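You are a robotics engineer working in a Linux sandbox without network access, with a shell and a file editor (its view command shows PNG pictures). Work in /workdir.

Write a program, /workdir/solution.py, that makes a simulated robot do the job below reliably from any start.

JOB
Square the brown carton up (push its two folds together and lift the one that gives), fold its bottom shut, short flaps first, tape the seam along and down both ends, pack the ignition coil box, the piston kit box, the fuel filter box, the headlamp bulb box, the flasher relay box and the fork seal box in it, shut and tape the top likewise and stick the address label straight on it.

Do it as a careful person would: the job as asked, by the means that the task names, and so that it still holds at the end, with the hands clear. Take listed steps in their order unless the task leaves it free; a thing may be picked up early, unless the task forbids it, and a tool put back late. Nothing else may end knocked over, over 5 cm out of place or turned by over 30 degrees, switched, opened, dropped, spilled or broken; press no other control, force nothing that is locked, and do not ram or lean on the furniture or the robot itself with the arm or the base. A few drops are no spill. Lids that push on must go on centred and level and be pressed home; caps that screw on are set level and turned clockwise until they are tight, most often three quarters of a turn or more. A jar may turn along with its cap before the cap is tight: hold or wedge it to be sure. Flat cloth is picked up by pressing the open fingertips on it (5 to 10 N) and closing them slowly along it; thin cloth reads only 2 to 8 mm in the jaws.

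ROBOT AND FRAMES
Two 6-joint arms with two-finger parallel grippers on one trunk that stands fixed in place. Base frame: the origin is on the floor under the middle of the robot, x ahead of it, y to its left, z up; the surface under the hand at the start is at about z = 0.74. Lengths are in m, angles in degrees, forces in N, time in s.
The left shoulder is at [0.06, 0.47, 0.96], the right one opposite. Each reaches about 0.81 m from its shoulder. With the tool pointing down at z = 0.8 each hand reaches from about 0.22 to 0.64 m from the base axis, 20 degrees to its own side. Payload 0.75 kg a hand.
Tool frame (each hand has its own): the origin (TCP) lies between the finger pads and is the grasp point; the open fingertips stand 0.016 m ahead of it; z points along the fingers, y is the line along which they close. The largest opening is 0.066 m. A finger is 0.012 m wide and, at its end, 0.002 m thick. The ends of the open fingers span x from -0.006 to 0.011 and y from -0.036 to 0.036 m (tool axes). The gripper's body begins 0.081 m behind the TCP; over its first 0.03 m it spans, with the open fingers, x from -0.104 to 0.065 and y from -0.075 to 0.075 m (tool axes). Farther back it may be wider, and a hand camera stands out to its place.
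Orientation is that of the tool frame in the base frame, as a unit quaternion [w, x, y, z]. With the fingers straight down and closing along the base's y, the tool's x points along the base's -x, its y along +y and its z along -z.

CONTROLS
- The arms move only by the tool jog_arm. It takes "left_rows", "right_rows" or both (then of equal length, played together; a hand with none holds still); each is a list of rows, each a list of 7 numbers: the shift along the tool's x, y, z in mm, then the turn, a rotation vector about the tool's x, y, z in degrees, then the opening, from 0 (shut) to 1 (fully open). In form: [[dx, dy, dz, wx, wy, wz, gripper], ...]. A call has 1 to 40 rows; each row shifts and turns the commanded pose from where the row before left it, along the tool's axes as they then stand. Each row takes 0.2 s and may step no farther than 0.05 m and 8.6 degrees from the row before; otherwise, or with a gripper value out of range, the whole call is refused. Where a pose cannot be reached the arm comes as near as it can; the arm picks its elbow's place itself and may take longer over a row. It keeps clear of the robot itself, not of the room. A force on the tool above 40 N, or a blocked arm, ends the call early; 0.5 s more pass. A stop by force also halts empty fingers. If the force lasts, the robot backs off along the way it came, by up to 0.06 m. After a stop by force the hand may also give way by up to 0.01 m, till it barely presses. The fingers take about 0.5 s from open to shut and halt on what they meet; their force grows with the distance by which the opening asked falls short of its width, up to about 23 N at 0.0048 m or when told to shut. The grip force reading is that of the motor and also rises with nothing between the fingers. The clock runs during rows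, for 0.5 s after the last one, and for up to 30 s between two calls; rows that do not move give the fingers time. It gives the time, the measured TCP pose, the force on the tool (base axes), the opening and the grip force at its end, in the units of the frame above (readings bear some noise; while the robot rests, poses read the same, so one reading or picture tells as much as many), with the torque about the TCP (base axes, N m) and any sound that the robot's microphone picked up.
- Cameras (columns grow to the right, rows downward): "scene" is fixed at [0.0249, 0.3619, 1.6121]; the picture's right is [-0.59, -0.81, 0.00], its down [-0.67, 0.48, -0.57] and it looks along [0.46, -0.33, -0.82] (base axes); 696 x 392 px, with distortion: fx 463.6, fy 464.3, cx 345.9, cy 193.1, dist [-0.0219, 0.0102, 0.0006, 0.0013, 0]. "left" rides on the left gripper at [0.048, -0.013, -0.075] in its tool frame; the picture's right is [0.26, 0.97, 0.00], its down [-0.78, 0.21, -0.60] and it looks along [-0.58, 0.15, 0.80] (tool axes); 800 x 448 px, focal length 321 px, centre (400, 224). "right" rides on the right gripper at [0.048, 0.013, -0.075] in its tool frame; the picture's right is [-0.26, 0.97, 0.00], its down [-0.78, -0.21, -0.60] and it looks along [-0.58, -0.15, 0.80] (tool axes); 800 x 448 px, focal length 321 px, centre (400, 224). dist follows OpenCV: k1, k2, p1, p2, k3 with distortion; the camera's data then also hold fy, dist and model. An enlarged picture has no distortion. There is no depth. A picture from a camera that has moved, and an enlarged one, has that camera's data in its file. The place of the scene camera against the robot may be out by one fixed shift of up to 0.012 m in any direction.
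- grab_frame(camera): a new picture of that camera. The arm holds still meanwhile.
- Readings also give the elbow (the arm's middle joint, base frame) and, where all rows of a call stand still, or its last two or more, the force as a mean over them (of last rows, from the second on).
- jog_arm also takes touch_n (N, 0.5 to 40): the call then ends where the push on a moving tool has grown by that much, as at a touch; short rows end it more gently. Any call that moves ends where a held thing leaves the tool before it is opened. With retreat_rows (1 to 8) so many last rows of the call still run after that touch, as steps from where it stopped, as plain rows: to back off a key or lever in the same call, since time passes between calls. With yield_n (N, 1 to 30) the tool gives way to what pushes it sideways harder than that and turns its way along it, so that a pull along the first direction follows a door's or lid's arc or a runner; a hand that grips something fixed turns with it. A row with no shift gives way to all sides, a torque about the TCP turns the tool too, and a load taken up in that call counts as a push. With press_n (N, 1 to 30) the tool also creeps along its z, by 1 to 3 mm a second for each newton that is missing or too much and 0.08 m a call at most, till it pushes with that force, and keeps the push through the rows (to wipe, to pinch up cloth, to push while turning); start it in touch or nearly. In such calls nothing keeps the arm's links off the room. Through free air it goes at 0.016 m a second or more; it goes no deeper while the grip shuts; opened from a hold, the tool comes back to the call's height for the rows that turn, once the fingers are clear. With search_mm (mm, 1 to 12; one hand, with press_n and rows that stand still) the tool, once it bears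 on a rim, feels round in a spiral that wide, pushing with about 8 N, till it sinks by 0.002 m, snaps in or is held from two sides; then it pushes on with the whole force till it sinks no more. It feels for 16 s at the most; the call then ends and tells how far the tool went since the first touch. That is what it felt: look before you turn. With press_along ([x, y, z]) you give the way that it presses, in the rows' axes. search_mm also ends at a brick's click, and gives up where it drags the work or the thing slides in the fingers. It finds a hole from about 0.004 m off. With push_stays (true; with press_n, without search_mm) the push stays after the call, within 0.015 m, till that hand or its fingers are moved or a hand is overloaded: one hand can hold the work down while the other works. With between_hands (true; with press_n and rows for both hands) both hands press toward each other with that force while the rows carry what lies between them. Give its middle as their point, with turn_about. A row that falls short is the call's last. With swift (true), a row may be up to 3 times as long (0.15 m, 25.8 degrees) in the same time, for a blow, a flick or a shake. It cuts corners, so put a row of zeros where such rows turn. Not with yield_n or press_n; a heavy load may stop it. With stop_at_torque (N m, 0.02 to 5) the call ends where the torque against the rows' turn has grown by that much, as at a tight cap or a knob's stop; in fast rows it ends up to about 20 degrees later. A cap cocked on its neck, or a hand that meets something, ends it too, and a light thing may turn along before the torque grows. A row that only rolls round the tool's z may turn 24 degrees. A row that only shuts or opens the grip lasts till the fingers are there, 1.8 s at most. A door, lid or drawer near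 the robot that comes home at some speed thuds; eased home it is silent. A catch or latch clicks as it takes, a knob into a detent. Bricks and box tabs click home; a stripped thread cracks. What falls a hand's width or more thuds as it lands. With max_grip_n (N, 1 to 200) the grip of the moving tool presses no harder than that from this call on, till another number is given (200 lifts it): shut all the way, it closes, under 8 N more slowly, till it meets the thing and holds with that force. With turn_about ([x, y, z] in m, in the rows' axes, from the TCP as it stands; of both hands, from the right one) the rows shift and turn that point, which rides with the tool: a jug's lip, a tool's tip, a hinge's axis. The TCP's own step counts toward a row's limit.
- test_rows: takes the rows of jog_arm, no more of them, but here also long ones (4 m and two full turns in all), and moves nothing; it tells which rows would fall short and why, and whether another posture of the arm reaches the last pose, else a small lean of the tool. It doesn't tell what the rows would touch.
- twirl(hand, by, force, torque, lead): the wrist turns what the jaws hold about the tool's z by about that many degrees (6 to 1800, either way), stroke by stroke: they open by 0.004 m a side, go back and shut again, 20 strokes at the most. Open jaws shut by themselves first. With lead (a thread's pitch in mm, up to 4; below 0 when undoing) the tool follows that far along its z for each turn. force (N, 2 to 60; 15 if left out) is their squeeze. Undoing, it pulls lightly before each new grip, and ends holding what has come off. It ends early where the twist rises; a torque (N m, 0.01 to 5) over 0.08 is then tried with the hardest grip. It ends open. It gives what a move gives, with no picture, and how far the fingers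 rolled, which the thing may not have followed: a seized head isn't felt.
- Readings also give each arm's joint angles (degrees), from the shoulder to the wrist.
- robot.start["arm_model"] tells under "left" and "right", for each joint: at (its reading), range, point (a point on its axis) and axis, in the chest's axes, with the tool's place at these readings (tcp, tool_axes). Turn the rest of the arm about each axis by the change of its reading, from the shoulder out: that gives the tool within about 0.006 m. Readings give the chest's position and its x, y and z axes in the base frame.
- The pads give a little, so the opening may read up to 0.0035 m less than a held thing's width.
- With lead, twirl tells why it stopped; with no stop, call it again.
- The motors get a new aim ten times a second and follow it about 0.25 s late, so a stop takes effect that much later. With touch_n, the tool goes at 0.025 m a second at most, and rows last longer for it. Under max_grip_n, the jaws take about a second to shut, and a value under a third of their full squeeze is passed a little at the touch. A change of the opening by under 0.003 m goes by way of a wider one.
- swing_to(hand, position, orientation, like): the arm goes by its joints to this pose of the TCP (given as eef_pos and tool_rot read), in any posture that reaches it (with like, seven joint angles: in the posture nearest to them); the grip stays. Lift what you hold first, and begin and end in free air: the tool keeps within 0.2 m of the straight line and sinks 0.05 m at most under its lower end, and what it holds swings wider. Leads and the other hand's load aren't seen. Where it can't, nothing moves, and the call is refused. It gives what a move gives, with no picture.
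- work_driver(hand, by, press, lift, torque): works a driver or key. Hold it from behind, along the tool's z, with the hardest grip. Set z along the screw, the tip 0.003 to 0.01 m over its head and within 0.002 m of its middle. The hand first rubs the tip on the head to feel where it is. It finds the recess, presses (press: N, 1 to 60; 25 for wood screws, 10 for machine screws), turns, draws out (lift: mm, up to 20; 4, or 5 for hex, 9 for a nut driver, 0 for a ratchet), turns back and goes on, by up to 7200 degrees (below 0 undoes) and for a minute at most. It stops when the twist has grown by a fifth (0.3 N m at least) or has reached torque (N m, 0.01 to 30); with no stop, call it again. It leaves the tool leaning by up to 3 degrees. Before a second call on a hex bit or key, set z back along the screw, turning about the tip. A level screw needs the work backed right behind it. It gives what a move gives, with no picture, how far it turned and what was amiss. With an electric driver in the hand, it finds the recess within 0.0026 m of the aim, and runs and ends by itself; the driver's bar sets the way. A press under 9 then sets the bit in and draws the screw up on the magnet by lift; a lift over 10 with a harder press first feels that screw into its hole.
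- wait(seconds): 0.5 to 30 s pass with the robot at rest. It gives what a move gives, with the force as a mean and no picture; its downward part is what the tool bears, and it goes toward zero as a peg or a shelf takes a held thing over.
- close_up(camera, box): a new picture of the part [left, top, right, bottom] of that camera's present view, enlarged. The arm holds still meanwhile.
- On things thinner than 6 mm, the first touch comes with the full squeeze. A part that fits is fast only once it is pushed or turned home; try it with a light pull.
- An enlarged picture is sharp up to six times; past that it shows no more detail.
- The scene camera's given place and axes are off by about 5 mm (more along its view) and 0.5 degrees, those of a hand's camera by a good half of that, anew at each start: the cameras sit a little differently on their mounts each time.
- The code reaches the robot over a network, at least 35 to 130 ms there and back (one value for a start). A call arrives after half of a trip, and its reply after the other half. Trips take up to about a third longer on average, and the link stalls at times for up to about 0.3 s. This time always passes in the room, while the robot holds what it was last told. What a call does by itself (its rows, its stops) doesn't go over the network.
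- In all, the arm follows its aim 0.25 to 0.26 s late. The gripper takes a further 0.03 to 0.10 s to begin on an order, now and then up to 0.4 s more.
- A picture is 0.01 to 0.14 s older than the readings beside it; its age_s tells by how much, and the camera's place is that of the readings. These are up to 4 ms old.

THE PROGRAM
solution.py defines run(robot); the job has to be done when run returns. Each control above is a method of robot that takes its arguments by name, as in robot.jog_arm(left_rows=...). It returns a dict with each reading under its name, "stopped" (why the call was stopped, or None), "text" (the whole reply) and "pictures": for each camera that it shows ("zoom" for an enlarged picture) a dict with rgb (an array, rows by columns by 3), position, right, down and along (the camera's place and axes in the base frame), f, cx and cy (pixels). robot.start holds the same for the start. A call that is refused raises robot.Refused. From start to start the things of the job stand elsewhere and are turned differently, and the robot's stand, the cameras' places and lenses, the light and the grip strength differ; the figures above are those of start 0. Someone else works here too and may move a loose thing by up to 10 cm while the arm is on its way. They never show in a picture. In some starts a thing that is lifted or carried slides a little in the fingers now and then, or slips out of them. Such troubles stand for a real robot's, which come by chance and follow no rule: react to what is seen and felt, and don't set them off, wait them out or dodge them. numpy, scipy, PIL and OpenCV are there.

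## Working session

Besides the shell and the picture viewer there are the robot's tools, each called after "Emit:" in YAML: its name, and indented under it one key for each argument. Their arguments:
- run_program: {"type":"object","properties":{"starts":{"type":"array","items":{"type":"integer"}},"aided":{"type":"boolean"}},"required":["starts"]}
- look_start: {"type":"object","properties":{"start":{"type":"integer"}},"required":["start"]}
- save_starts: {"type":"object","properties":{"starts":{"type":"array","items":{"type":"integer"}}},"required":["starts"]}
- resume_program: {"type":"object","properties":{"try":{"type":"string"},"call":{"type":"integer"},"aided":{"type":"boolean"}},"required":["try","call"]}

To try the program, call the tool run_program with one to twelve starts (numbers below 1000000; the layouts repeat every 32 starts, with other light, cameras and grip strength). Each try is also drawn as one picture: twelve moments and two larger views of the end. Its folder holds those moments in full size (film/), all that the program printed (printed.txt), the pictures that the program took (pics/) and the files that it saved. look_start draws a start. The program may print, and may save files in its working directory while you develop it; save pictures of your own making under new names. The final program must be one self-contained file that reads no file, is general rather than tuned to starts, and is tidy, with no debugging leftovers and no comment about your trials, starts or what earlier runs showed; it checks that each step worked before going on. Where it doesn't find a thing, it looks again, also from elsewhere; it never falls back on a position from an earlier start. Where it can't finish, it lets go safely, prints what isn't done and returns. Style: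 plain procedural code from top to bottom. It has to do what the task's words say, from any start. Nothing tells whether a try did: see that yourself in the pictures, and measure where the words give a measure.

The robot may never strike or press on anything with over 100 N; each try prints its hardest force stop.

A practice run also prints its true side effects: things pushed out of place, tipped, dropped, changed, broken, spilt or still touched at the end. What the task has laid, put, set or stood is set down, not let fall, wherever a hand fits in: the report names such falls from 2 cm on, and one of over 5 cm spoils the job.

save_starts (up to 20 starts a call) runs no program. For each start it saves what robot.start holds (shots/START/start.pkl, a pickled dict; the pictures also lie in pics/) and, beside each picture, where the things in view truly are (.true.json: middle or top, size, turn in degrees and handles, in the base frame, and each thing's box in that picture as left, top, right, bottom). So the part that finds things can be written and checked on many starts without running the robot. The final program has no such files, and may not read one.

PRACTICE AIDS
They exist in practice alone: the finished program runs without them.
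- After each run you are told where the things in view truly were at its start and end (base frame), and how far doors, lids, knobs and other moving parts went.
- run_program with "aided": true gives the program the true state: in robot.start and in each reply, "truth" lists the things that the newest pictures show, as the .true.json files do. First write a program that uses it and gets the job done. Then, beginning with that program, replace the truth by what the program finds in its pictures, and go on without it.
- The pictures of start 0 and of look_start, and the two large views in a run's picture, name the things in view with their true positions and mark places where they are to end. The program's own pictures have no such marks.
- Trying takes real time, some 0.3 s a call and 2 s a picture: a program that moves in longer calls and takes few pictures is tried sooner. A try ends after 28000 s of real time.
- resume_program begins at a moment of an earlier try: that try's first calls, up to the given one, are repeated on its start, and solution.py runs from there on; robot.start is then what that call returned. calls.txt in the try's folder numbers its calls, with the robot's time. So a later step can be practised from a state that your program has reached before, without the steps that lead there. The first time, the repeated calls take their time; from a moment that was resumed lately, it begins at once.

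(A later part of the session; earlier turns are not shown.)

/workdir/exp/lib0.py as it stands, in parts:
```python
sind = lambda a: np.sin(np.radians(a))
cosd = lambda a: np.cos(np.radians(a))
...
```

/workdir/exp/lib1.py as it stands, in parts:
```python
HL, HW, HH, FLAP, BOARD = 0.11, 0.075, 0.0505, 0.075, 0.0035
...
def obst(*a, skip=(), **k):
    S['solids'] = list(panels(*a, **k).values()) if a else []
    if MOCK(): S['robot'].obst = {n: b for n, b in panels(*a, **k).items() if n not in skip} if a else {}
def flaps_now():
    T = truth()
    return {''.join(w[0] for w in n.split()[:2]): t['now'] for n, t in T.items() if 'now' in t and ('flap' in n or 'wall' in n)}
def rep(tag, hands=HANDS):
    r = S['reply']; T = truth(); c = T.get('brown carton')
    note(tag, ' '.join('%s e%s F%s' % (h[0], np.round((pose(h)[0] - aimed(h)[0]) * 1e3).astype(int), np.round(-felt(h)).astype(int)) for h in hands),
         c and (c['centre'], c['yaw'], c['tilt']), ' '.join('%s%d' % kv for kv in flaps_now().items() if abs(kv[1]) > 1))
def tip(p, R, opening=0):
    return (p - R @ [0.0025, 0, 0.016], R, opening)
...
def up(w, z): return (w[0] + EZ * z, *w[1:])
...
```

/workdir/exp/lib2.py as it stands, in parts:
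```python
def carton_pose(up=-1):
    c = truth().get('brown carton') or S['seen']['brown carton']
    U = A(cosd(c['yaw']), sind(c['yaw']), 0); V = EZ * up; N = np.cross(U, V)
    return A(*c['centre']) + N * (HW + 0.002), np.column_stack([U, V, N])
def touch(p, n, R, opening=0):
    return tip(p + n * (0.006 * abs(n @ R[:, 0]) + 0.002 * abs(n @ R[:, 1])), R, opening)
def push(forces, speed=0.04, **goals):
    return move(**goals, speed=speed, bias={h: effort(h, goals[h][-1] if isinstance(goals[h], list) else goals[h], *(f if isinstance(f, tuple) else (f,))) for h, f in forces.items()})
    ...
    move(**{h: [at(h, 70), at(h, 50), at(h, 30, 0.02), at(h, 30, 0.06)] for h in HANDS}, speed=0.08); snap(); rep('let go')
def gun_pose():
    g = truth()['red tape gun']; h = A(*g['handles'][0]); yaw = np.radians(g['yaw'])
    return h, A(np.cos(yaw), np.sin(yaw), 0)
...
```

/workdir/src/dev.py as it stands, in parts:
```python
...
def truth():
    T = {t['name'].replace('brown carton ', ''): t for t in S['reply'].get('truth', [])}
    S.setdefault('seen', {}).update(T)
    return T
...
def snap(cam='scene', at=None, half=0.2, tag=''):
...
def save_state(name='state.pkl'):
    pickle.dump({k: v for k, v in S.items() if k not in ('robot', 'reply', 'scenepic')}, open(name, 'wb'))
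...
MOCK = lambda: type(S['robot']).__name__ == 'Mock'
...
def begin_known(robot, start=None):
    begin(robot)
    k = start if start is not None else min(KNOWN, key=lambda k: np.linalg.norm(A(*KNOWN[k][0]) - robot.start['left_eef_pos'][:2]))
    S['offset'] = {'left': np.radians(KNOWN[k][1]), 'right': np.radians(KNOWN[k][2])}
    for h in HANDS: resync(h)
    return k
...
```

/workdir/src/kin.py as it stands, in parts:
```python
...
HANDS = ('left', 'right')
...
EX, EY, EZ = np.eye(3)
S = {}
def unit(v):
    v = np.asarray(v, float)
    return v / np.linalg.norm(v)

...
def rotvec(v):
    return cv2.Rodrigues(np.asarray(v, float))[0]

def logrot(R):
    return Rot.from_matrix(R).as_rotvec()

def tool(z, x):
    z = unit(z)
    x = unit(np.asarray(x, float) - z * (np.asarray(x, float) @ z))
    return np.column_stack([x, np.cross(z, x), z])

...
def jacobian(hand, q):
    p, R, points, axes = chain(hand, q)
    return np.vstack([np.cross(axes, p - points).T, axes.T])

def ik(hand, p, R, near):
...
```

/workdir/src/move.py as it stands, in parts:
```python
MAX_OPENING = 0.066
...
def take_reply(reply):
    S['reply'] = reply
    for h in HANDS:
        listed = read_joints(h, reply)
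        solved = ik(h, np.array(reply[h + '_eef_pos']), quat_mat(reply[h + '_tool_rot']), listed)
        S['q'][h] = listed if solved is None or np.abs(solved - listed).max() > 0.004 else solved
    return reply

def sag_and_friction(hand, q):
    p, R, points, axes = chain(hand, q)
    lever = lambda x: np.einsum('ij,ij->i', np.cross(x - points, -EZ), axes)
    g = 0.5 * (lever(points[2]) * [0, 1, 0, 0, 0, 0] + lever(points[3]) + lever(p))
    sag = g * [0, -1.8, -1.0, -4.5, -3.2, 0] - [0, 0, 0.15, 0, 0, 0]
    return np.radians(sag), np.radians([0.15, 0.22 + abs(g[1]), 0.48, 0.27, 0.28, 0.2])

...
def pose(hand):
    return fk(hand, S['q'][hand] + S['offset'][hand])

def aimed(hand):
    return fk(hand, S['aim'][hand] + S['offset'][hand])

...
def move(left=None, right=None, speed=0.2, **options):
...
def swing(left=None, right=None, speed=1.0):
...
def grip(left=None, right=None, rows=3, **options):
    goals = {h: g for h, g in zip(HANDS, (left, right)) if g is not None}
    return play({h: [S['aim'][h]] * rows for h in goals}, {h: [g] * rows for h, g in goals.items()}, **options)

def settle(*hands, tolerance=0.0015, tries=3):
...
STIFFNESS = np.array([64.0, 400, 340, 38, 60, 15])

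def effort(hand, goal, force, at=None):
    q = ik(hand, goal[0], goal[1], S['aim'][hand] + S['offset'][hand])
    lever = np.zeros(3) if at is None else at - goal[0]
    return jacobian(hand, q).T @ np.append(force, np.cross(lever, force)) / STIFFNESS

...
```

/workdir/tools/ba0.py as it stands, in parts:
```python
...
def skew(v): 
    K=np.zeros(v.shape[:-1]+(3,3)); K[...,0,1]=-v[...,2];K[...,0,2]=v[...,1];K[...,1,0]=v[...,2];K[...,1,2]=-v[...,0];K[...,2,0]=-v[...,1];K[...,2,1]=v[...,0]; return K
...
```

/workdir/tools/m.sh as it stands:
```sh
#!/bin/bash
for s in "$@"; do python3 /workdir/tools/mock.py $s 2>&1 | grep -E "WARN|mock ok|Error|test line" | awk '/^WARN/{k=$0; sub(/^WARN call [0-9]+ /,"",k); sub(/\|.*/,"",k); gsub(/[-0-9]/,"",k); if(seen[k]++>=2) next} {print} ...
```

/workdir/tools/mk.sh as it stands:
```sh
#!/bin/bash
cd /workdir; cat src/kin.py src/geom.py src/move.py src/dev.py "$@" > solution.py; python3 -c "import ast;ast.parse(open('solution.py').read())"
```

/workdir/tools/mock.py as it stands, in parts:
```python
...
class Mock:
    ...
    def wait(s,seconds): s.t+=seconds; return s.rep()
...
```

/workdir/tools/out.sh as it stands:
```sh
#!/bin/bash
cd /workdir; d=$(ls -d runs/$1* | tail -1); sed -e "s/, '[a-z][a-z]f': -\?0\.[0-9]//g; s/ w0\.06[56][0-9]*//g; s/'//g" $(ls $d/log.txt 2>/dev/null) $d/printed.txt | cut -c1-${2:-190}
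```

View /workdir/runs/042_start3/film.png

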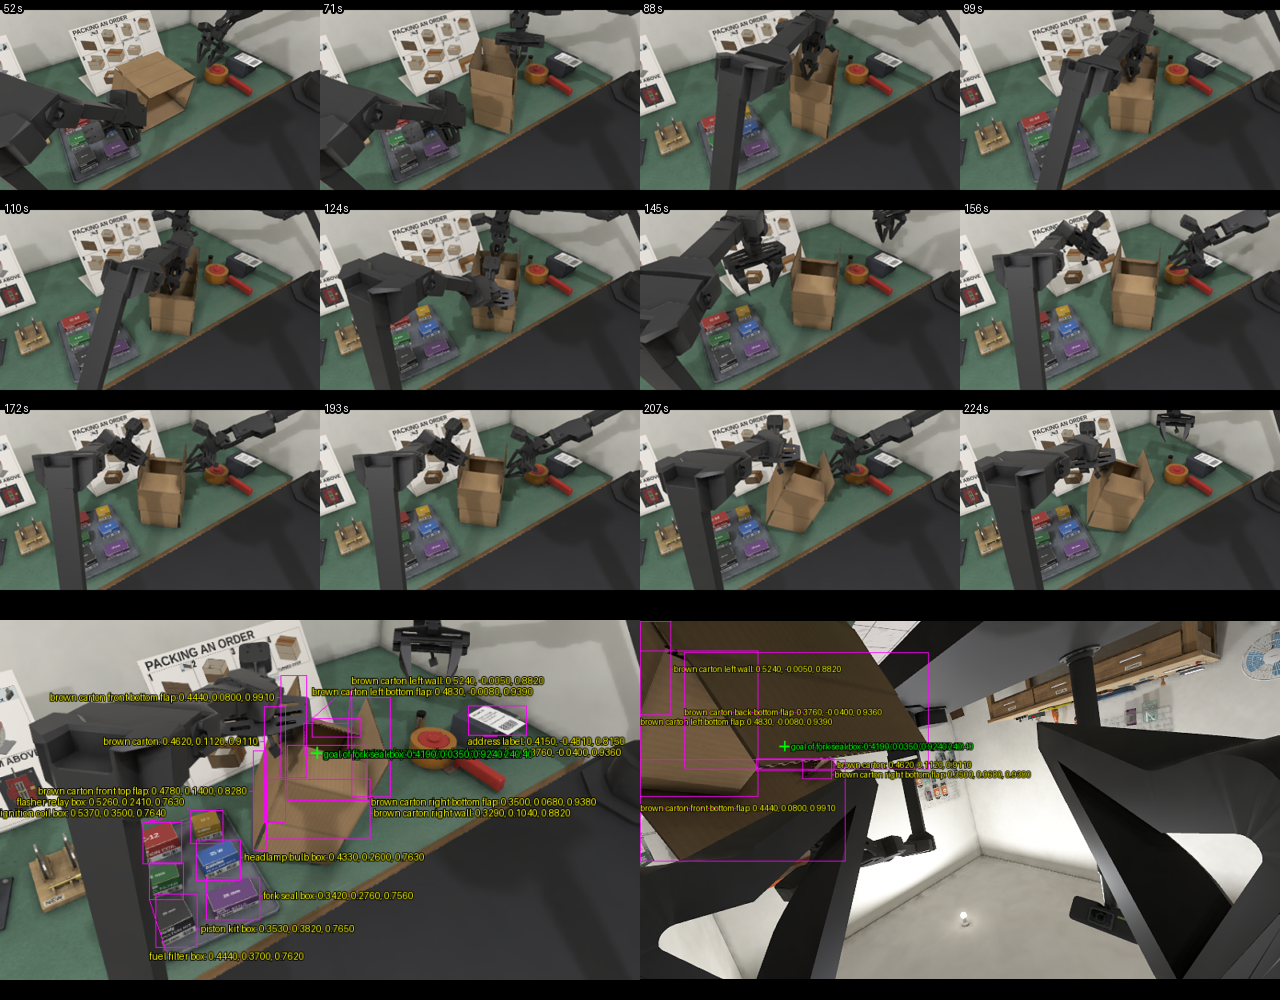

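```bash
cd /workdir
cat > exp/e24.py <<'E'
def unlock(o, K, top, skew=10, uu=0.052):
    U, V, N = K.T; rim = o + EZ * HH
    RR = tool(unit(U - N * 0.35) * cosd(40) - EZ * sind(40), -EZ); P = lambda z: touch(rim - U * 0.052 + EZ * z, EZ, RR, 0)
    def L(g, z=0.0, opening=0):
        T = rotvec(np.cross(EZ, N) * np.radians(g))
        return tip(rim + U * uu - N * HW + T @ (EZ * z - N * BOARD / 2), T @ tool(-EZ * cosd(skew) - U * sind(skew), U), opening)
    obst(o, K, {(-1, 'r'): 70, (-1, 'l'): 70}, skip=['flapr-1', 'flapl-1', 'flapf-1'])
    swing(right=P(0.06)); swing(left=[L(0, 0.1, 0.5), L(0), L(top)])
    move(left=L(0, 0.035, 0.5), right=P(0.03), speed=0.1); move(left=L(0, 0, 0.5), right=P(-0.004), speed=0.04); settle('left'); snap(); rep('shorts down')
    grip(left=0, rows=4); rep('pinched')
    for g in (10, 20, 35, top):
        move(left=L(g), speed=0.06); snap(); rep('bent %d' % g)
    take_reply(S['robot'].wait(seconds=4)); obst()
    move(left=[L(top - 12, 0, 0.3), L(25, 0.02, 0.5), L(22, 0.1, 0.5)], speed=0.08); move(right=P(0.08), speed=0.1); snap(); rep('unlocked')
def both(o, K, start, r=0.058):
    U, V, N = K.T; rim = o + EZ * HH; side = {'left': -1, 'right': 1}
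    Rs = {'right': tool(-N * cosd(42) - EZ * sind(42), -EZ), 'left': tool(unit(N - U * 1.2) * cosd(42) - EZ * sind(42), -EZ)}
    def at(h, g, off=0.0):
        n = N * side[h] * cosd(g) + EZ * sind(g)
        return touch(rim + N * side[h] * (HW - r * sind(g)) + EZ * r * cosd(g) + n * (BOARD + off), n, Rs[h], 0.9 if h == 'right' else 0)
    obst(o, K, {(-1, 'r'): 85, (-1, 'l'): 85, (-1, 'f'): start['left']}, skip=['flapb-1', 'flapf-1'])
    for h in HANDS[::-1]: swing(**{h: [at(h, start[h], 0.03), at(h, 90)]})
    obst()
    move(**{h: at(h, start[h], 0.002) for h in HANDS}, speed=0.06); rep('at')
    for g in (10, 20, 32, 45, 60, 75, 88, 92):
        gs = {h: max(g, start[h] + min(g, 20) / 2) for h in HANDS}
        ok = push({h: -(N * side[h] * cosd(gs[h]) + EZ * sind(gs[h])) * min(8, 3 + g / 6) for h in HANDS}, **{h: at(h, gs[h]) for h in HANDS}); snap(); rep('long %d' % g)
        if not ok: return False
    take_reply(S['robot'].wait(seconds=6))
    move(**{h: [at(h, 70), at(h, 50), at(h, 30, 0.02), at(h, 30, 0.06)] for h in HANDS}, speed=0.08); snap(); rep('let go')
    return True
def run(robot):
    begin_known(robot, 3); snap()
    if MOCK(): robot.truth[0].update(centre=[0.458, 0.026, 0.866], yaw=136)
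    unlock(*carton_pose(), 54)
    both(*carton_pose(), dict(left=flaps_now().get('fb', 20), right=0))
E
tools/mk.sh exp/lib0.py exp/lib1.py exp/lib2.py exp/e24.py; tools/m.sh 3 | grep -v table
```

```text
WARN call 1 {'right flapb-1': -6} | unlock swing(right=P(0.06)); swing(left=[L(0, 0.1, 0.5), L(0), L(top)])
WARN call 4 {'right flapb-1': -16} | unlock move(left=L(0, 0.035, 0.5), right=P(0.03), speed=0.1); move(left=L(0, 
WARN call 13 {'right q5': -7} | both for h in HANDS[::-1]: swing(**{h: [at(h, start[h], 0.03), at(h, 90)]})
mock ok, t=56
```

```bash
cd /workdir && sed -i 's/RR = tool(unit(U - N \* 0.35) \* cosd(40) - EZ \* sind(40), -EZ); P = lambda z: touch(rim - U \* 0.052/RR = tool(unit(U - N * 0.05) * cosd(32) - EZ * sind(32), -EZ); P = lambda z: touch(rim - U * 0.056/' exp/e24.py; tools/mk.sh exp/lib0.py exp/lib1.py exp/lib2.py exp/e24.py; tools/m.sh 3 | grep -v table
```

```text
WARN call 1 {'right flapb-1': -13} | unlock swing(right=P(0.06)); swing(left=[L(0, 0.1, 0.5), L(0), L(top)])
WARN call 13 {'right q5': -7} | both for h in HANDS[::-1]: swing(**{h: [at(h, start[h], 0.03), at(h, 90)]})
mock ok, t=57
```

Emit:
resume_program:
  try: "041_start3"
  call: 86
  aided: true

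```text
start 3: the program ran to its end; ended at 193 s after 35 calls; force stops 0; side effects: post carton back bottom is still touched; post carton front bottom is still touched; picture: runs/043_start3/film.png
truly, at the start (base frame, m): brown carton middle [0.426, 0.034, 0.742], turned -91.0 degrees; ignition coil box middle [0.537, 0.35, 0.764], turned -94.0 degrees; brown carton inside top [0.382, 0.035, 0.818], turned -91.0 degrees; piston kit box middle [0.353, 0.382, 0.765], turned -92.0 degrees; fuel filter box middle [0.444, 0.37, 0.762], turned -99.0 degrees; headlamp bulb box middle [0.433, 0.26, 0.763], turned -93.0 degrees; flasher relay box middle [0.526, 0.241, 0.763], turned -100.0 degrees; fork seal box middle [0.342, 0.276, 0.756], turned -98.0 degrees; address label middle [0.415, -0.481, 0.815], turned -84.0 degrees; brown carton back bottom flap middle [0.334, -0.113, 0.751], turned to 0.0 degrees (shut 90.0, open 0.0); brown carton right bottom flap middle [0.337, -0.149, 0.744], turned to -0.0 degrees (shut 90.0, open 0.0); brown carton front bottom flap middle [0.338, 0.036, 0.742], turned to 0.0 degrees (shut 90.0, open 0.0); brown carton left bottom flap middle [0.342, 0.071, 0.748], turned to 0.0 degrees (shut 90.0, open 0.0); brown carton back wall middle [0.423, -0.116, 0.751], turned to 178.0 degrees (shut 90.0, open 0.0); order tray middle [0.438, 0.315, 0.746], turned -96.0 degrees; new pad pin middle [0.537, 0.508, 0.766], turned 35.0 degrees
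truly, at the end (base frame, m): brown carton middle [0.479, 0.052, 0.866], turned 141.0 degrees; ignition coil box middle [0.537, 0.35, 0.764], turned -94.0 degrees; brown carton inside top [0.43, -0.008, 0.909], turned 141.0 degrees; piston kit box middle [0.353, 0.382, 0.765], turned -92.0 degrees; fuel filter box middle [0.444, 0.37, 0.762], turned -99.0 degrees; headlamp bulb box middle [0.433, 0.26, 0.763], turned -93.0 degrees; flasher relay box middle [0.526, 0.241, 0.763], turned -100.0 degrees; fork seal box middle [0.342, 0.276, 0.756], turned -98.0 degrees; address label middle [0.415, -0.481, 0.815], turned -84.0 degrees; brown carton front bottom flap middle [0.47, 0.04, 0.952], turned to 20.3 degrees (shut 90.0, open 0.0); brown carton back bottom flap middle [0.38, -0.064, 0.952], turned to 4.6 degrees (shut 90.0, open 0.0); brown carton right bottom flap middle [0.371, 0.04, 0.919], turned to 78.7 degrees (shut 90.0, open 0.0); brown carton left bottom flap middle [0.486, -0.053, 0.915], turned to 85.2 degrees (shut 90.0, open 0.0); brown carton back wall middle [0.379, -0.065, 0.863], turned to 91.3 degrees (shut 90.0, open 0.0); brown carton left wall middle [0.515, -0.077, 0.865], turned to 88.7 degrees (shut 90.0, open 0.0); brown carton right wall middle [0.343, 0.065, 0.865], turned to 88.7 degrees (shut 90.0, open 0.0)
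truly, parts that move: brown carton back bottom flap turns from 90 (shut) to 0 (open) degrees: 0 at the start, -3.5 to 6.7 on the way, 4.6 at the end; brown carton right bottom flap turns from 90 (shut) to 0 (open) degrees: -0 at the start, -0 to 92 on the way, 78.7 at the end; brown carton front bottom flap turns from 90 (shut) to 0 (open) degrees: 0 at the start, -0.4 to 47.4 on the way, 20.3 at the end; brown carton left bottom flap turns from 90 (shut) to 0 (open) degrees: 0 at the start, 0 to 97.9 on the way, 85.2 at the end; brown carton back wall turns from 90 (shut) to 0 (open) degrees: 178 at the start, 91.3 to 178 on the way, 91.3 at the end; brown carton right wall turns from 90 (shut) to 0 (open) degrees: 87.3 at the start, 87.1 to 88.7 on the way, 88.7 at the end; brown carton left wall turns from 90 (shut) to 0 (open) degrees: 87.3 at the start, 87.1 to 88.7 on the way, 88.7 at the end
```

```bash
cd /workdir; tools/out.sh 043 | head -40
```

```text
160 shorts down l e[ 0  0 -1] F[0 0 0] r e[ 0 -1  1] F[1 0 0] ([0.457, 0.026, 0.866], 136.0, 90) lb93 lw87 rb91 rw87 bw92
161 pinched l e[ 0  0 -2] F[-1  1 -1] r e[ 0 -1  1] F[2 1 0] ([0.457, 0.026, 0.866], 136.0, 90) lb94 lw87 rb81 rw87 bw92
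162 bent 10 l e[-3 -2  2] F[-2  1 -2] r e[0 1 2] F[2 1 1] ([0.455, 0.024, 0.87], 136.0, 91) lb94 fb4 lw87 rb82 bb-1 rw87 bw92
164 bent 20 l e[-8 -5  9] F[-4  2 -5] r e[-2  3  6] F[2 2 4] ([0.451, 0.022, 0.877], 137.0, 94) lb94 fb8 lw87 rb83 rw87 bb-3 bw92
165 bent 35 l e[-9 -7 12] F[-4  2 -4] r e[-2  3  7] F[2 2 4] ([0.451, 0.021, 0.88], 137.0, 95) lb94 fb21 lw87 rb86 rw87 bb-3 bw92
167 bent 54 l e[ 9  4 28] F[0 2 8] r e[-1  1  5] F[2 2 1] ([0.477, 0.04, 0.893], 137.0, 103) lb94 fb37 rb89 lw87 bb-1 bw92 rw87
176 unlocked l e[-1 -1 -1] F[ 0 -1 -1] r e[ 1  0 -2] F[-1 -1  1] ([0.454, 0.024, 0.866], 141.0, 91) fb23 lb88 rb77 bb-1 lw87 rw87 bw92
188 at l e[ 0 -1 -1] F[ 1 -2 -1] r e[1 1 1] F[-1 -1 -1] ([0.454, 0.024, 0.866], 141.0, 91) fb23 bb-1 rb77 lb88 bw92 rw87 lw87
188 long 10 l e[8 6 1] F[4 4 2] r e[ 1 -2  1] F[ -7 -10   3] ([0.459, 0.028, 0.866], 141.0, 91) fb23 bb2 rb77 lb87 bw92 rw87 lw87
190 long 20 l e[18 14  2] F[5 9 5] r e[ 1 -3  0] F[ -8 -10   6] ([0.464, 0.034, 0.866], 141.0, 91) fb22 bb4 rb77 lb87 bw92 rw88 lw88
190 long 32 l e[26 23  1] F[ 5 13  8] r e[ 2 -3  5] F[-10 -14  12] ([0.471, 0.042, 0.864], 140.0, 91) fb21 bb6 rb78 lb86 bw91 rw88 lw88
192 stopped stopped in row 2 (left hand): the arm was blocked; the commanded pose is now the measured one
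193 long 45 l e[1 2 0] F[ 0  1 -2] r e[0 0 0] F[0 0 0] ([0.479, 0.052, 0.866], 141.0, 91) fb20 bb4 rb78 lb85 bw91 lw88 rw88
```

```bash
cd /workdir && python3 - <<'E'
s=open('src/move.py').read()
s=s[:s.index('def effort(')]+'''def effort(hand, goal, force, at=None, torque=0):
    q = ik(hand, goal[0], goal[1], S['aim'][hand] + S['offset'][hand])
    lever = np.zeros(3) if at is None else at - goal[0]
    return jacobian(hand, q).T @ np.append(force, np.cross(lever, force) + torque) / STIFFNESS

def felt(hand):
    q = S['q'][hand] + S['offset'][hand]
    return np.linalg.lstsq(jacobian(hand, q).T, STIFFNESS * (S['cmd'][hand] - S['q'][hand] - S['lag'][hand] - sag_and_friction(hand, q)[0]), rcond=0.02)[0]
'''
open('src/move.py','w').write(s)
s=open('exp/lib1.py').read()
s=s.replace("'%s e%s F%s' % (h[0], np.round((pose(h)[0] - aimed(h)[0]) * 1e3).astype(int), np.round(-felt(h)).astype(int))","'%s e%s a%s F%s w%.0f' % (h[0], np.round((pose(h)[0] - aimed(h)[0]) * 1e3).astype(int), np.round(np.degrees(logrot(pose(h)[1] @ aimed(h)[1].T))).astype(int), np.round(felt(h)[:3]).astype(int), r[h + '_grip_width'] * 1e3)")
open('exp/lib1.py','w').write(s)
E
cat > exp/e25.py <<'E'
def long_flaps(o, K, uu=0.052, r=0.052):
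    U, V, N = K.T; rim = o + EZ * HH
    side = {'left': 1, 'right': -1}; skew = {'left': 15, 'right': 30}
    def pad(h, g, tilt, width, rr):
        s = side[h]; inward = N * s; axis = np.cross(EZ, inward)
        R = rotvec(axis * np.radians(tilt)) @ tool(-EZ * cosd(skew[h]) - U * s * sind(skew[h]), U)
        p = rim + U * s * uu - inward * HW + rotvec(axis * np.radians(g)) @ (EZ * (rr + 0.006 * sind(skew[h])) - inward * BOARD)
        if g > 60: p = p + EZ * 0.006 * sind(skew[h])
        return p - R @ [0.0025, -np.sign(R[:, 1] @ inward) * width / 2, 0.016], R, width / MAX_OPENING
    def pinch(h, g=0, opening=0): return (*pad(h, g, g, BOARD, 0)[:2], opening)
    obst(o, K, {(-1, 'r'): 70, (-1, 'l'): 70}, skip=['flapr-1', 'flapl-1', 'flapf-1'])
    def above(h, z, opening=0.5): p, R, _ = pinch(h); return p + EZ * z, R, opening
    for h in HANDS[::-1]: swing(**{h: [above(h, 0.095), pinch(h), pinch(h, 25), pad(h, 92, 0, 0.04, r)]})
    obst(o, K, {}, skip=['flapr-1', 'flapl-1', 'flapf-1', 'flapb-1'])
    move(**{h: above(h, 0.03) for h in HANDS}, speed=0.1); move(**{h: above(h, 0) for h in HANDS}, speed=0.04); snap(); rep('shorts down')
    grip(left=0, right=0, rows=4); rep('pinched')
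    def bend(h, g): return push({h: (-EZ * 11, None, np.cross(EZ, N * side[h]) * min(0.6, 0.2 + g / 50))}, 0.06, **{h: pinch(h, g)})
    def shove(h, g, tilt, width, rr, F=9):
        n = -N * side[h] * cosd(g) + EZ * sind(g)
        return push({h: -n * F - EZ * 2}, 0.06, **{h: pad(h, g, tilt, width, rr)})
    push({'right': -EZ * 8}, right=pinch('right'))
    for g in (0, 15, 30, 45, 52): bend('left', g); snap(); rep('bent %d' % g)
    for a in ((54, 40, 0.016, 0.025, 12), (58, 22, 0.028, 0.04, 11), (66, 8, 0.036, r, 10), (80, 0, 0.036, r, 11), (92, 0, 0.036, r, 13)):
        shove('left', *a); snap(); rep('f %d' % a[0])
    push({'left': -EZ * 20}, left=pad('left', 90, 0, 0, r)); rep('f held')
    for g in (12, 25): bend('right', g); snap(); rep('bent %d' % g)
    for a in ((28, 18, 0.016, 0.025, 9), (33, 8, 0.028, 0.04, 9), (45, 0, 0.036, r, 9), (60, 0, 0.036, r, 10), (75, 0, 0.036, r, 11), (90, 0, 0.04, r, 15)):
        shove('right', *a); snap(); rep('b %d' % a[0])
    take_reply(S['robot'].wait(seconds=6)); snap('left'); snap('right')
    move(**{h: [pad(h, 60, 0, 0.04, r), up(pad(h, 50, 0, 0.05, r), 0.07)] for h in HANDS}, speed=0.08); snap(at=o, half=0.25); rep('let go')
def run(robot):
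    begin_known(robot, 3); snap()
    if MOCK(): robot.truth[0].update(centre=[0.458, 0.026, 0.866], yaw=136)
    long_flaps(*carton_pose())
E
tools/mk.sh exp/lib0.py exp/lib1.py exp/lib2.py exp/e25.py; tools/m.sh 3 | grep -v table
```

```text
    raise ValueError('%s hand cannot reach %s %s %s' % (hand, np.round(p, 3), np.round(R.T, 2).tolist(), q if q is None else np.degrees(q).round()))
ValueError: right hand cannot reach [ 0.442 -0.08   1.037] [[-0.62, 0.6, 0.5], [0.69, 0.72, 0.0], [-0.36, 0.35, -0.87]] None
```

```bash
cd /workdir && sed -i "s/\[pad(h, 60, 0, 0.04, r), up(pad(h, 50, 0, 0.05, r), 0.07)\]/[pad(h, 60, -10, 0.03, r), up(pad(h, 45, -20, 0.02, r), 0.04)]/" exp/e25.py; tools/mk.sh exp/lib0.py exp/lib1.py exp/lib2.py exp/e25.py; tools/m.sh 3 | grep -v table
```

```text
mock ok, t=42
```

Emit:
resume_program:
  try: "041_start3"
  call: 86
  aided: true

```text
start 3: the program ran to its end; ended at 195 s after 57 calls; force stops 1, the hardest at 40 N; side effects: none; picture: runs/044_start3/film.png
truly, at the start (base frame, m): brown carton middle [0.426, 0.034, 0.742], turned -91.0 degrees; ignition coil box middle [0.537, 0.35, 0.764], turned -94.0 degrees; brown carton inside top [0.382, 0.035, 0.818], turned -91.0 degrees; piston kit box middle [0.353, 0.382, 0.765], turned -92.0 degrees; fuel filter box middle [0.444, 0.37, 0.762], turned -99.0 degrees; headlamp bulb box middle [0.433, 0.26, 0.763], turned -93.0 degrees; flasher relay box middle [0.526, 0.241, 0.763], turned -100.0 degrees; fork seal box middle [0.342, 0.276, 0.756], turned -98.0 degrees; address label middle [0.415, -0.481, 0.815], turned -84.0 degrees; brown carton back bottom flap middle [0.334, -0.113, 0.751], turned to 0.0 degrees (shut 90.0, open 0.0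); brown carton right bottom flap middle [0.337, -0.149, 0.744], turned to -0.0 degrees (shut 90.0, open 0.0); brown carton front bottom flap middle [0.338, 0.036, 0.742], turned to 0.0 degrees (shut 90.0, open 0.0); brown carton left bottom flap middle [0.342, 0.071, 0.748], turned to 0.0 degrees (shut 90.0, open 0.0); brown carton back wall middle [0.423, -0.116, 0.751], turned to 178.0 degrees (shut 90.0, open 0.0); order tray middle [0.438, 0.315, 0.746], turned -96.0 degrees; new pad pin middle [0.537, 0.508, 0.766], turned 35.0 degrees
truly, at the end (base frame, m): brown carton middle [0.453, 0.052, 0.866], turned 154.0 degrees; ignition coil box middle [0.537, 0.35, 0.764], turned -94.0 degrees; brown carton inside top [0.42, -0.018, 0.909], turned 154.0 degrees; piston kit box middle [0.353, 0.382, 0.765], turned -92.0 degrees; headlamp bulb box middle [0.433, 0.26, 0.763], turned -93.0 degrees; flasher relay box middle [0.526, 0.241, 0.763], turned -100.0 degrees; fork seal box middle [0.342, 0.276, 0.756], turned -98.0 degrees; address label middle [0.415, -0.481, 0.815], turned -84.0 degrees; brown carton front bottom flap middle [0.452, 0.049, 0.955], turned to 1.9 degrees (shut 90.0, open 0.0); brown carton back bottom flap middle [0.381, -0.086, 0.952], turned to -0.3 degrees (shut 90.0, open 0.0); brown carton left bottom flap middle [0.486, -0.049, 0.925], turned to 68.7 degrees (shut 90.0, open 0.0); brown carton right bottom flap middle [0.348, 0.014, 0.924], turned to 70.3 degrees (shut 90.0, open 0.0); brown carton back wall middle [0.382, -0.084, 0.863], turned to 92.1 degrees (shut 90.0, open 0.0); brown carton left wall middle [0.518, -0.065, 0.865], turned to 87.9 degrees (shut 90.0, open 0.0); brown carton right wall middle [0.317, 0.032, 0.865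], turned to 87.9 degrees (shut 90.0, open 0.0); brown carton front top flap middle [0.452, 0.048, 0.778], turned to 8.4 degrees (shut 90.0, open 0.0)
truly, parts that move: brown carton back bottom flap turns from 90 (shut) to 0 (open) degrees: 0 at the start, -3.7 to 22.4 on the way, -0.3 at the end; brown carton right bottom flap turns from 90 (shut) to 0 (open) degrees: -0 at the start, -0 to 97.1 on the way, 70.3 at the end; brown carton front bottom flap turns from 90 (shut) to 0 (open) degrees: 0 at the start, -2.6 to 45.2 on the way, 1.9 at the end; brown carton left bottom flap turns from 90 (shut) to 0 (open) degrees: 0 at the start, 0 to 92.3 on the way, 68.7 at the end; brown carton back wall turns from 90 (shut) to 0 (open) degrees: 178 at the start, 88.8 to 178 on the way, 92.1 at the end; brown carton right wall turns from 90 (shut) to 0 (open) degrees: 87.3 at the start, 87.3 to 91.2 on the way, 87.9 at the end; brown carton left wall turns from 90 (shut) to 0 (open) degrees: 87.3 at the start, 87.3 to 91.2 on the way, 87.9 at the end; brown carton front top flap turns from 90 (shut) to 0 (open) degrees: 0.2 at the start, 0.1 to 19.9 on the way, 8.4 at the end
```

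```bash
cd /workdir; tools/out.sh 044 220 | head -40
```

```text
154 shorts down l e[ 1 -1  2] a[0 0 0] F[-11  13  -5] w33 r e[-1  0  2] a[1 0 0] F[23 16  2] w33 ([0.457, 0.026, 0.866], 136.0, 90) lb86 rb88 bw92 lw87 rw87
156 pinched l e[ 0 -2  1] a[0 0 0] F[-4  6 -1] w3 r e[-1  0  0] a[0 0 0] F[18 13  4] w3 ([0.456, 0.024, 0.866], 136.0, 90) lb80 rb79 bw92 lw87 rw87
158 bent 0 l e[ 0 -2  1] a[ 0 -1  0] F[ -2   4 -11] w3 r e[-1  0  0] a[0 0 0] F[17 11 -4] w3 ([0.456, 0.024, 0.866], 136.0, 90) lb80 rb79 bw92 lw87 rw87
159 bent 15 l e[-2  0  6] a[-2  1  1] F[  9 -15 -18] w3 r e[-1  0  0] a[1 0 1] F[12  8 -5] w3 ([0.455, 0.027, 0.872], 137.0, 92) fb4 bb1 lb80 rb80 bw92 lw87 rw87
161 bent 30 l e[-2  3 28] a[-4  2  2] F[ 21 -40 -44] w6 r e[ 0  2 -3] a[ 1 -1  1] F[10  6 -1] w3 ([0.459, 0.034, 0.894], 137.0, 101) fb6 bb4 lb81 rb81 bw92 lw87 rw87
162 stopped stopped in row 3 (left hand): the force on the tool passed its limit at 40 N (the readings are from after the stop); the commanded pose is now the mea
163 bent 45 l e[ 0 -1  0] a[-1  0  0] F[ 1 -3  0] w3 r e[ 4  0 -6] a[ 1 -1  2] F[-1  0  3] w3 ([0.461, 0.034, 0.899], 138.0, 105) fb8 bb7 lb82 rb82 bw91 lw88 rw88
165 bent 52 l e[6 3 1] a[0 1 1] F[-20  41 -18] w3 r e[ 7 -2 -3] a[ 0 -1 -1] F[ 0  1 -2] w3 ([0.462, 0.029, 0.866], 134.0, 91) fb45 rb88 bb-1 lb85 bw88 rw91 lw91
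167 f 54 l e[  6   8 -11] a[-1  2  2] F[ -6 -12  -5] w17 r e[ 2 -5 -3] a[0 0 2] F[ 4  6 -3] w3 ([0.447, 0.027, 0.869], 140.0, 93) fb31 rb97 bb1 lb87 bw91 rw88 lw88
169 f 58 l e[  9  14 -14] a[1 2 2] F[  9 -35   7] w30 r e[ 1 -6 -4] a[0 0 2] F[ 1  4 -4] w3 ([0.442, 0.028, 0.87], 142.0, 93) fb27 rb93 bb1 lb87 bw92 rw88 lw88
170 f 66 l e[ 18  22 -14] a[2 1 3] F[ 10 -33   7] w38 r e[ 1 -6 -4] a[0 0 2] F[10 10 -2] w3 ([0.442, 0.027, 0.87], 142.0, 93) fb24 rb86 bb1 lb87 bw92 lw87 rw87
172 f 80 l e[23 24 -2] a[2 0 2] F[ 17 -37  -5] w38 r e[ 3 -8 -4] a[0 0 2] F[11 11 -1] w3 ([0.444, 0.025, 0.87], 142.0, 93) fb24 rb82 bb2 lb87 bw92 lw87 rw87
173 f 92 l e[28 26  4] a[ 1 -1  3] F[ 19 -39 -13] w37 r e[ 3 -7 -4] a[0 0 1] F[ 9  9 -2] w3 ([0.445, 0.025, 0.866], 142.0, 92) fb23 rb84 bb1 lb88 bw92 lw87 rw87
174 f held l e[28 26  0] a[ 1 -1  5] F[ 10 -23 -17] w2 r e[ 3 -8 -4] a[ 0 -1  2] F[ 8  9 -3] w3 ([0.444, 0.024, 0.866], 142.0, 92) fb3 bb1 lb87 rb85 bw92 lw87 rw87
175 bent 12 l e[27 27  0] a[1 0 5] F[ 13 -28 -16] w2 r e[ 3 -8 -3] a[-1 -1  2] F[ 4  6 -8] w3 ([0.444, 0.024, 0.866], 142.0, 91) fb3 bb10 lb82 rb85 bw92 lw87 rw87
176 bent 25 l e[28 27  0] a[1 0 5] F[ 11 -25 -17] w2 r e[ 4 -9 -4] a[ 0 -1  1] F[82 60  8] w4 ([0.444, 0.024, 0.866], 142.0, 91) fb2 bb22 lb85 rb86 bw91 lw88 rw88
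178 b 28 l e[34 35 -1] a[1 0 6] F[ 17 -35 -16] w3 r e[11 -8 -9] a[-1 -1 -1] F[-39 -22  -8] w17 ([0.449, 0.031, 0.866], 146.0, 85) fb7 bb10 lb92 rb86 bw92 lw87 rw87
179 b 33 l e[33 36 -1] a[2 0 7] F[ 23 -42 -14] w4 r e[ 13 -12  -9] a[-1 -1 -1] F[3 8 1] w30 ([0.448, 0.031, 0.866], 149.0, 82) fb9 bb10 lb85 rb85 bw92 lw88 rw88
180 b 45 l e[33 38 -3] a[2 1 7] F[ 25 -44 -12] w4 r e[ 17 -20  -7] a[-2 -1 -2] F[ 2  9 -4] w37 ([0.449, 0.034, 0.864], 154.0, 80) fb10 bb11 lb84 rb84 bw91 lw88 rw88
181 b 60 l e[33 40 -6] a[2 1 7] F[ 25 -44 -10] w5 r e[ 19 -25  -6] a[-2 -1 -2] F[-16  -1 -14] w37 ([0.451, 0.04, 0.861], 157.0, 82) fb8 lb82 bb13 rb84 bw91 lw88 rw88
183 b 75 l e[33 40 -6] a[2 1 8] F[ 27 -47  -9] w5 r e[ 19 -28   3] a[-1 -1 -1] F[-24  -5 -27] w39 ([0.452, 0.041, 0.861], 158.0, 83) fb7 lb81 bb14 rb84 bw91 lw88 rw88
184 b 90 l e[30 36 -4] a[1 1 9] F[ 27 -44 -11] w6 r e[ 25 -35  -4] a[-2 -1 -2] F[-20  -1 -23] w43 ([0.453, 0.046, 0.862], 162.0, 90) fb-2 lb84 bb14 rb84 bw91 lw88 rw88
193 stopped stopped in row 7 (left hand): the held thing left the tool; the commanded pose is now the measured one
195 let go l e[ 1  2 -1] a[0 0 0] F[-5  5 -2] w20 r e[2 0 0] a[ 0  0 -1] F[-11  -6  -3] w21 ([0.453, 0.052, 0.866], 154.0, 91) fb1 lb68 rb70 bw92 lw87 rw87 ft8
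```

```bash
cd /workdir && python3 - <<'E'
s=open('src/move.py').read()
s=s[:s.index('def felt(')]+'''def felt(hand):
    q = S['q'][hand] + S['offset'][hand]
    A = jacobian(hand, q)[:3].T / STIFFNESS[:, None]
    return np.linalg.lstsq(A, S['cmd'][hand] - S['q'][hand] - S['lag'][hand] - sag_and_friction(hand, q)[0], rcond=None)[0]
'''
open('src/move.py','w').write(s)
s=open('exp/lib2.py').read()
a=s.index('def long_flaps'); b=s.index('def gun_pose')
s=s[:a]+'''def on_flap(o, K, h, g, over, pitch, lift=0.0, shift=0.0):
    U, V, N = K.T; inward = N if h == 'left' else -N
    uu, skew = (0.05, 20) if h == 'left' else (-0.04, 0)
    R = tool((inward * cosd(skew) - U * sind(skew)) * cosd(pitch) - EZ * sind(pitch), -EZ)
    p = o + EZ * (HH + lift) + U * uu + inward * (shift - HW) + rotvec(np.cross(EZ, inward) * np.radians(g)) @ (EZ * (FLAP + min(over, 0)) - inward * BOARD)
    a = max(over, 0)
    return p - R @ [0.0085 + 0.194 * a, 0, 0.016 - a], R, 0
def long_flaps(o, K):
    U, V, N = K.T; rim = o + EZ * HH
    RW = tool(-N * cosd(72) - EZ * sind(72), -EZ); W = lambda z: tip(rim + N * 0.028 + EZ * z, RW, 1)
    F = lambda *a, **k: on_flap(o, K, *a, **k)
    obst(o, K, {(-1, 'r'): 70, (-1, 'l'): 70})
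    swing(right=W(0.05), left=[F('left', 0, 0.03, 0, 0.02), F('left', 90, -0.012, 30)])
    obst(o, K, {}, skip=['flapr-1', 'flapl-1', 'flapf-1'])
    move(right=W(0.03), left=F('left', 0, 0.03, 0, 0.002), speed=0.1); push({'right': -EZ * 5}, right=W(-0.008)); snap(); rep('shorts down')
    def press(h, steps):
        inward = N if h == 'left' else -N
        for g, over, pitch, force in steps:
            push({h: -EZ * force + inward * 2 * (g < 80)}, 0.06, **{h: F(h, g, over, pitch)}); snap(); rep('%s %d' % (h, g))
    first = [(0, 0.03, 0, 7), (15, 0.03, 0, 11), (30, 0.03, 0, 12), (45, 0.028, 3, 11), (62, 0.02, 10, 10)]
    last = [(75, 0.005, 20, 11), (90, -0.012, 25, 15)]
    press('left', first)
    move(right=W(0.06), speed=0.1); obst(o, K, {(-1, 'r'): 90, (-1, 'l'): 90, (-1, 'f'): 90}, skip=['flapf-1'])
    press('left', last)
    swing(right=[F('right', 0, 0.03, 0, 0.02), F('right', 90, -0.012, 30)]); obst(); move(right=F('right', 0, 0.03, 0, 0.002), speed=0.06)
    press('right', first + last)
    push({'left': -EZ * 6}, left=[F('left', 90, -0.008, 16, 0.006), F('left', 90, 0, 14, 0.006, 0.022)]); push({'left': -EZ * 22}, left=F('left', 90, 0, 14, 0, 0.022)); rep('across')
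    move(right=F('right', 90, -0.02, 30, 0.08), speed=0.1); snap(at=o, half=0.25); rep('held')
'''+s[b:]
open('exp/lib2.py','w').write(s)
E
cat > exp/e26.py <<'E'
def run(robot):
    begin_known(robot, 3); snap()
    if MOCK(): robot.truth[0].update(centre=[0.458, 0.026, 0.866], yaw=136)
    long_flaps(*carton_pose()); save_state()
E
tools/mk.sh exp/lib0.py exp/lib1.py exp/lib2.py exp/e26.py; tools/m.sh 3 | grep -v table
```

```text
WARN call 1 {'right flapb-1': -14} | long_flaps swing(right=W(0.05), left=[F('left', 0, 0.03, 0, 0.02), F('left', 90, 
WARN call 4 {'right flapb-1': -1} | push return move(**goals, speed=speed, bias={h: effort(h, goals[h][-1] if i
WARN call 10 {'hands': -2} | long_flaps move(right=W(0.06), speed=0.1); obst(o, K, {(-1, 'r'): 90, (-1, 'l'): 
WARN call 12 {'left flapr-1': 0} | push return move(**goals, speed=speed, bias={h: effort(h, goals[h][-1] if i
WARN call 13 {'right q5': -7, 'left flapr-1': 0} | long_flaps swing(right=[F('right', 0, 0.03, 0, 0.02), F('right', 90, -0.012, 30)]
WARN call 24 {'right jump': -48, 'right q5': -5} | long_flaps move(right=F('right', 90, -0.02, 30, 0.08), speed=0.1); snap(at=o, hal
mock ok, t=37
```

```bash
cd /workdir && sed -i "s/else (-0.04, 0)/else (-0.035, -22)/; s/move(right=W(0.06), speed=0.1); obst/move(right=(W(0.06)[0] + N * 0.01 - U * 0.01, RW), speed=0.1); obst/" exp/lib2.py; tools/mk.sh exp/lib0.py exp/lib1.py exp/lib2.py exp/e26.py; tools/m.sh 3 | grep -v table
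```

```text
WARN call 1 {'right flapb-1': -14} | long_flaps swing(right=W(0.05), left=[F('left', 0, 0.03, 0, 0.02), F('left', 90, 
WARN call 4 {'right flapb-1': -1} | push return move(**goals, speed=speed, bias={h: effort(h, goals[h][-1] if i
WARN call 12 {'left flapr-1': 0} | push return move(**goals, speed=speed, bias={h: effort(h, goals[h][-1] if i
WARN call 13 {'right q5': -8, 'left flapr-1': 0} | long_flaps swing(right=[F('right', 0, 0.03, 0, 0.02), F('right', 90, -0.012, 30)]
mock ok, t=37
```

Emit:
resume_program:
  try: "041_start3"
  call: 86
  aided: true

```text
start 3: the program ran to its end; ended at 188 s after 46 calls; force stops 1, the hardest at 45 N; side effects: post carton is still touched; post carton front bottom is still touched; picture: runs/045_start3/film.png
truly, at the start (base frame, m): brown carton middle [0.426, 0.034, 0.742], turned -91.0 degrees; ignition coil box middle [0.537, 0.35, 0.764], turned -94.0 degrees; brown carton inside top [0.382, 0.035, 0.818], turned -91.0 degrees; piston kit box middle [0.353, 0.382, 0.765], turned -92.0 degrees; fuel filter box middle [0.444, 0.37, 0.762], turned -99.0 degrees; headlamp bulb box middle [0.433, 0.26, 0.763], turned -93.0 degrees; flasher relay box middle [0.526, 0.241, 0.763], turned -100.0 degrees; fork seal box middle [0.342, 0.276, 0.756], turned -98.0 degrees; address label middle [0.415, -0.481, 0.815], turned -84.0 degrees; brown carton back bottom flap middle [0.334, -0.113, 0.751], turned to 0.0 degrees (shut 90.0, open 0.0); brown carton right bottom flap middle [0.337, -0.149, 0.744], turned to -0.0 degrees (shut 90.0, open 0.0); brown carton front bottom flap middle [0.338, 0.036, 0.742], turned to 0.0 degrees (shut 90.0, open 0.0); brown carton left bottom flap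 middle [0.342, 0.071, 0.748], turned to 0.0 degrees (shut 90.0, open 0.0); brown carton back wall middle [0.423, -0.116, 0.751], turned to 178.0 degrees (shut 90.0, open 0.0); order tray middle [0.438, 0.315, 0.746], turned -96.0 degrees; new pad pin middle [0.537, 0.508, 0.766], turned 35.0 degrees
truly, at the end (base frame, m): brown carton middle [0.47, 0.04, 0.864], turned 139.0 degrees; ignition coil box middle [0.537, 0.35, 0.764], turned -94.0 degrees; piston kit box middle [0.353, 0.382, 0.765], turned -92.0 degrees; fuel filter box middle [0.444, 0.37, 0.762], turned -99.0 degrees; headlamp bulb box middle [0.433, 0.26, 0.763], turned -93.0 degrees; flasher relay box middle [0.526, 0.241, 0.763], turned -100.0 degrees; fork seal box middle [0.342, 0.276, 0.756], turned -98.0 degrees; address label middle [0.415, -0.481, 0.815], turned -84.0 degrees; brown carton right bottom flap middle [0.365, 0.034, 0.917], turned to 88.7 degrees (shut 90.0, open 0.0); brown carton front bottom flap middle [0.448, 0.015, 0.925], turned to 78.2 degrees (shut 90.0, open 0.0); brown carton back bottom flap middle [0.385, -0.052, 0.955], turned to 35.4 degrees (shut 90.0, open 0.0); brown carton right wall middle [0.334, 0.057, 0.87], turned to 88.7 degrees (shut 90.0, open 0.0); brown carton left bottom flap middle [0.477, -0.062, 0.917], turned to 89.2 degrees (shut 90.0, open 0.0); brown carton back wall middle [0.367, -0.073, 0.875], turned to 91.3 degrees (shut 90.0, open 0.0); brown carton left wall middle [0.502, -0.09, 0.87], turned to 88.7 degrees (shut 90.0, open 0.0); brown carton right top flap middle [0.329, 0.053, 0.785], turned to -1.4 degrees (shut 90.0, open 0.0)
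truly, parts that move: brown carton back bottom flap turns from 90 (shut) to 0 (open) degrees: 0 at the start, -10.6 to 65.6 on the way, 35.4 at the end; brown carton right bottom flap turns from 90 (shut) to 0 (open) degrees: -0 at the start, -0 to 94.4 on the way, 88.7 at the end; brown carton front bottom flap turns from 90 (shut) to 0 (open) degrees: 0 at the start, -0.3 to 90.4 on the way, 78.2 at the end; brown carton left bottom flap turns from 90 (shut) to 0 (open) degrees: 0 at the start, 0 to 90.1 on the way, 89.2 at the end; brown carton back wall turns from 90 (shut) to 0 (open) degrees: 178 at the start, 88.1 to 178 on the way, 91.3 at the end; brown carton right wall turns from 90 (shut) to 0 (open) degrees: 87.3 at the start, 87.3 to 91.9 on the way, 88.7 at the end; brown carton left wall turns from 90 (shut) to 0 (open) degrees: 87.3 at the start, 87.3 to 91.9 on the way, 88.7 at the end; brown carton right top flap turns from 90 (shut) to 0 (open) degrees: -0.1 at the start, -1.4 to -0.1 on the way, -1.4 at the end
```

```bash
cd /workdir; tools/out.sh 045 220 | head -40
```

```text
159 shorts down l e[2 0 1] a[0 0 0] F[-1  1 -1] w0 r e[-3  2  5] a[0 0 1] F[  2   2 -11] w58 ([0.458, 0.027, 0.866], 136.0, 90) bb-1 bw92 rb83 lb82 rw87 lw87
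160 left 0 l e[ 0 -1  3] a[0 0 0] F[-2 -1 -8] w0 r e[-3  2  4] a[0 0 0] F[ 2  1 -9] w57 ([0.458, 0.027, 0.866], 136.0, 90) bb-1 fb1 bw92 rb84 lb83 rw87 lw87
161 left 15 l e[4 4 3] a[ 1 -1  1] F[-3 -2 -8] w0 r e[-2  2  3] a[ 0  0 -1] F[ 1  1 -9] w57 ([0.457, 0.027, 0.866], 136.0, 90) bb-1 fb11 bw91 rb84 lb84 rw88 lw88
162 left 30 l e[2 3 3] a[ 1 -1  0] F[-2 -2 -7] w0 r e[-2  1  3] a[ 1  0 -3] F[ 1  2 -9] w57 ([0.456, 0.028, 0.866], 136.0, 90) bb-3 fb28 bw90 rb84 lb85 rw89 lw89
163 left 45 l e[-3 -1  2] a[ 2 -1 -1] F[-1 -2 -5] w0 r e[-2  1  0] a[ 1  1 -3] F[ 1  1 -6] w57 ([0.455, 0.029, 0.866], 137.0, 90) bb-4 bw90 fb45 rb86 lb87 lw89 rw89
164 left 62 l e[-11  -6  -1] a[ 1 -1 -2] F[ 1  0 -6] w0 r e[-3  1 -2] a[ 0  1 -2] F[ 0  0 -4] w57 ([0.453, 0.031, 0.866], 138.0, 90) rb87 bb-4 bw90 fb63 lb88 rw89 lw89
166 left 75 l e[-26 -17  -1] a[ 0 -2 -4] F[ 2  6 -5] w0 r e[-13  11 -41] a[-3  3  1] F[ -6 -13  44] w61 ([0.438, 0.015, 0.871], 139.0, 79) rb89 bb-10 bw90 fb84 lb89 rw89 lw89
167 left 90 l e[-10  -4  -3] a[ 1 -2 -2] F[ 3  1 -7] w0 r e[ 1 -1  2] a[0 0 0] F[-1 -1 -1] w66 ([0.464, 0.04, 0.862], 136.0, 86) rb91 bb-5 fb88 rw91 bw88 lb89
175 right 0 l e[-6 -2 -3] a[ 1 -2 -2] F[ 2  0 -7] w0 r e[  2  -3 -11] a[-1  1  0] F[ 4  6 -3] w0 ([0.468, 0.042, 0.861], 136.0, 84) rb94 bb-1 fb90 rw91 bw88 lb90
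176 right 15 l e[-3 -1 -3] a[ 1 -2 -1] F[ 1  0 -7] w0 r e[  2  -4 -13] a[-2  1  0] F[ 2  4 -3] w0 ([0.469, 0.043, 0.861], 136.0, 83) rb94 bb11 fb90 rw91 bw88 lb90 rt-1
177 right 30 l e[-1  1 -2] a[ 1 -2 -1] F[ 1 -1 -8] w0 r e[  3  -4 -13] a[-2  1  0] F[ 2  4 -5] w0 ([0.471, 0.043, 0.861], 136.0, 83) rb94 bb31 fb90 rw91 lb90 bw89 lw91
178 right 45 l e[-1  1 -2] a[ 1 -2 -1] F[ 1 -1 -8] w0 r e[ -1   0 -10] a[-2  1  0] F[ 1  1 -2] w0 ([0.471, 0.043, 0.861], 136.0, 83) rb94 bb49 fb90 lb90 rw90 bw89 lw90
179 right 62 l e[-3 -1 -3] a[ 1 -2 -1] F[ 1  0 -8] w0 r e[-1  1 -4] a[-1  0  0] F[ 2  2 -6] w0 ([0.47, 0.042, 0.861], 136.0, 83) rb94 bb65 lb90 fb90 rw90 bw89 lw90
180 right 75 l e[-3 -1 -3] a[ 1 -2 -1] F[ 1  0 -8] w0 r e[ 1  2 10] a[ 0 -1  0] F[  4   4 -11] w0 ([0.47, 0.042, 0.861], 136.0, 84) rb94 bb65 lb90 fb90 rw90 bw89 lw90
181 right 90 l e[-3 -2 -4] a[ 1 -2 -1] F[ 1  1 -7] w0 r e[ 3  2 24] a[ 1 -2  0] F[  9  11 -23] w0 ([0.469, 0.042, 0.861], 136.0, 84) rb94 bb65 lb90 fb90 rw90 bw89 lw90
184 stopped stopped in row 1 (left hand): the force on the tool passed its limit at 45 N (the readings are from after the stop); the commanded pose is now the mea
186 across l e[-1  0  0] a[0 0 0] F[0 0 0] w0 r e[ 3  0 19] a[ 0 -2  0] F[  7   9 -19] w0 ([0.472, 0.043, 0.862], 139.0, 88) bb63 rb88 fb75 lb89 bw91 rw88 lw88
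187 held l e[-1 -1  1] a[0 0 0] F[ 1 -1 -1] w0 r e[-1  1  0] a[0 0 0] F[0 0 0] w0 ([0.47, 0.04, 0.864], 139.0, 86) rb88 fb78 bb35 rw88 lb89 bw91 lw88 rt-1
```

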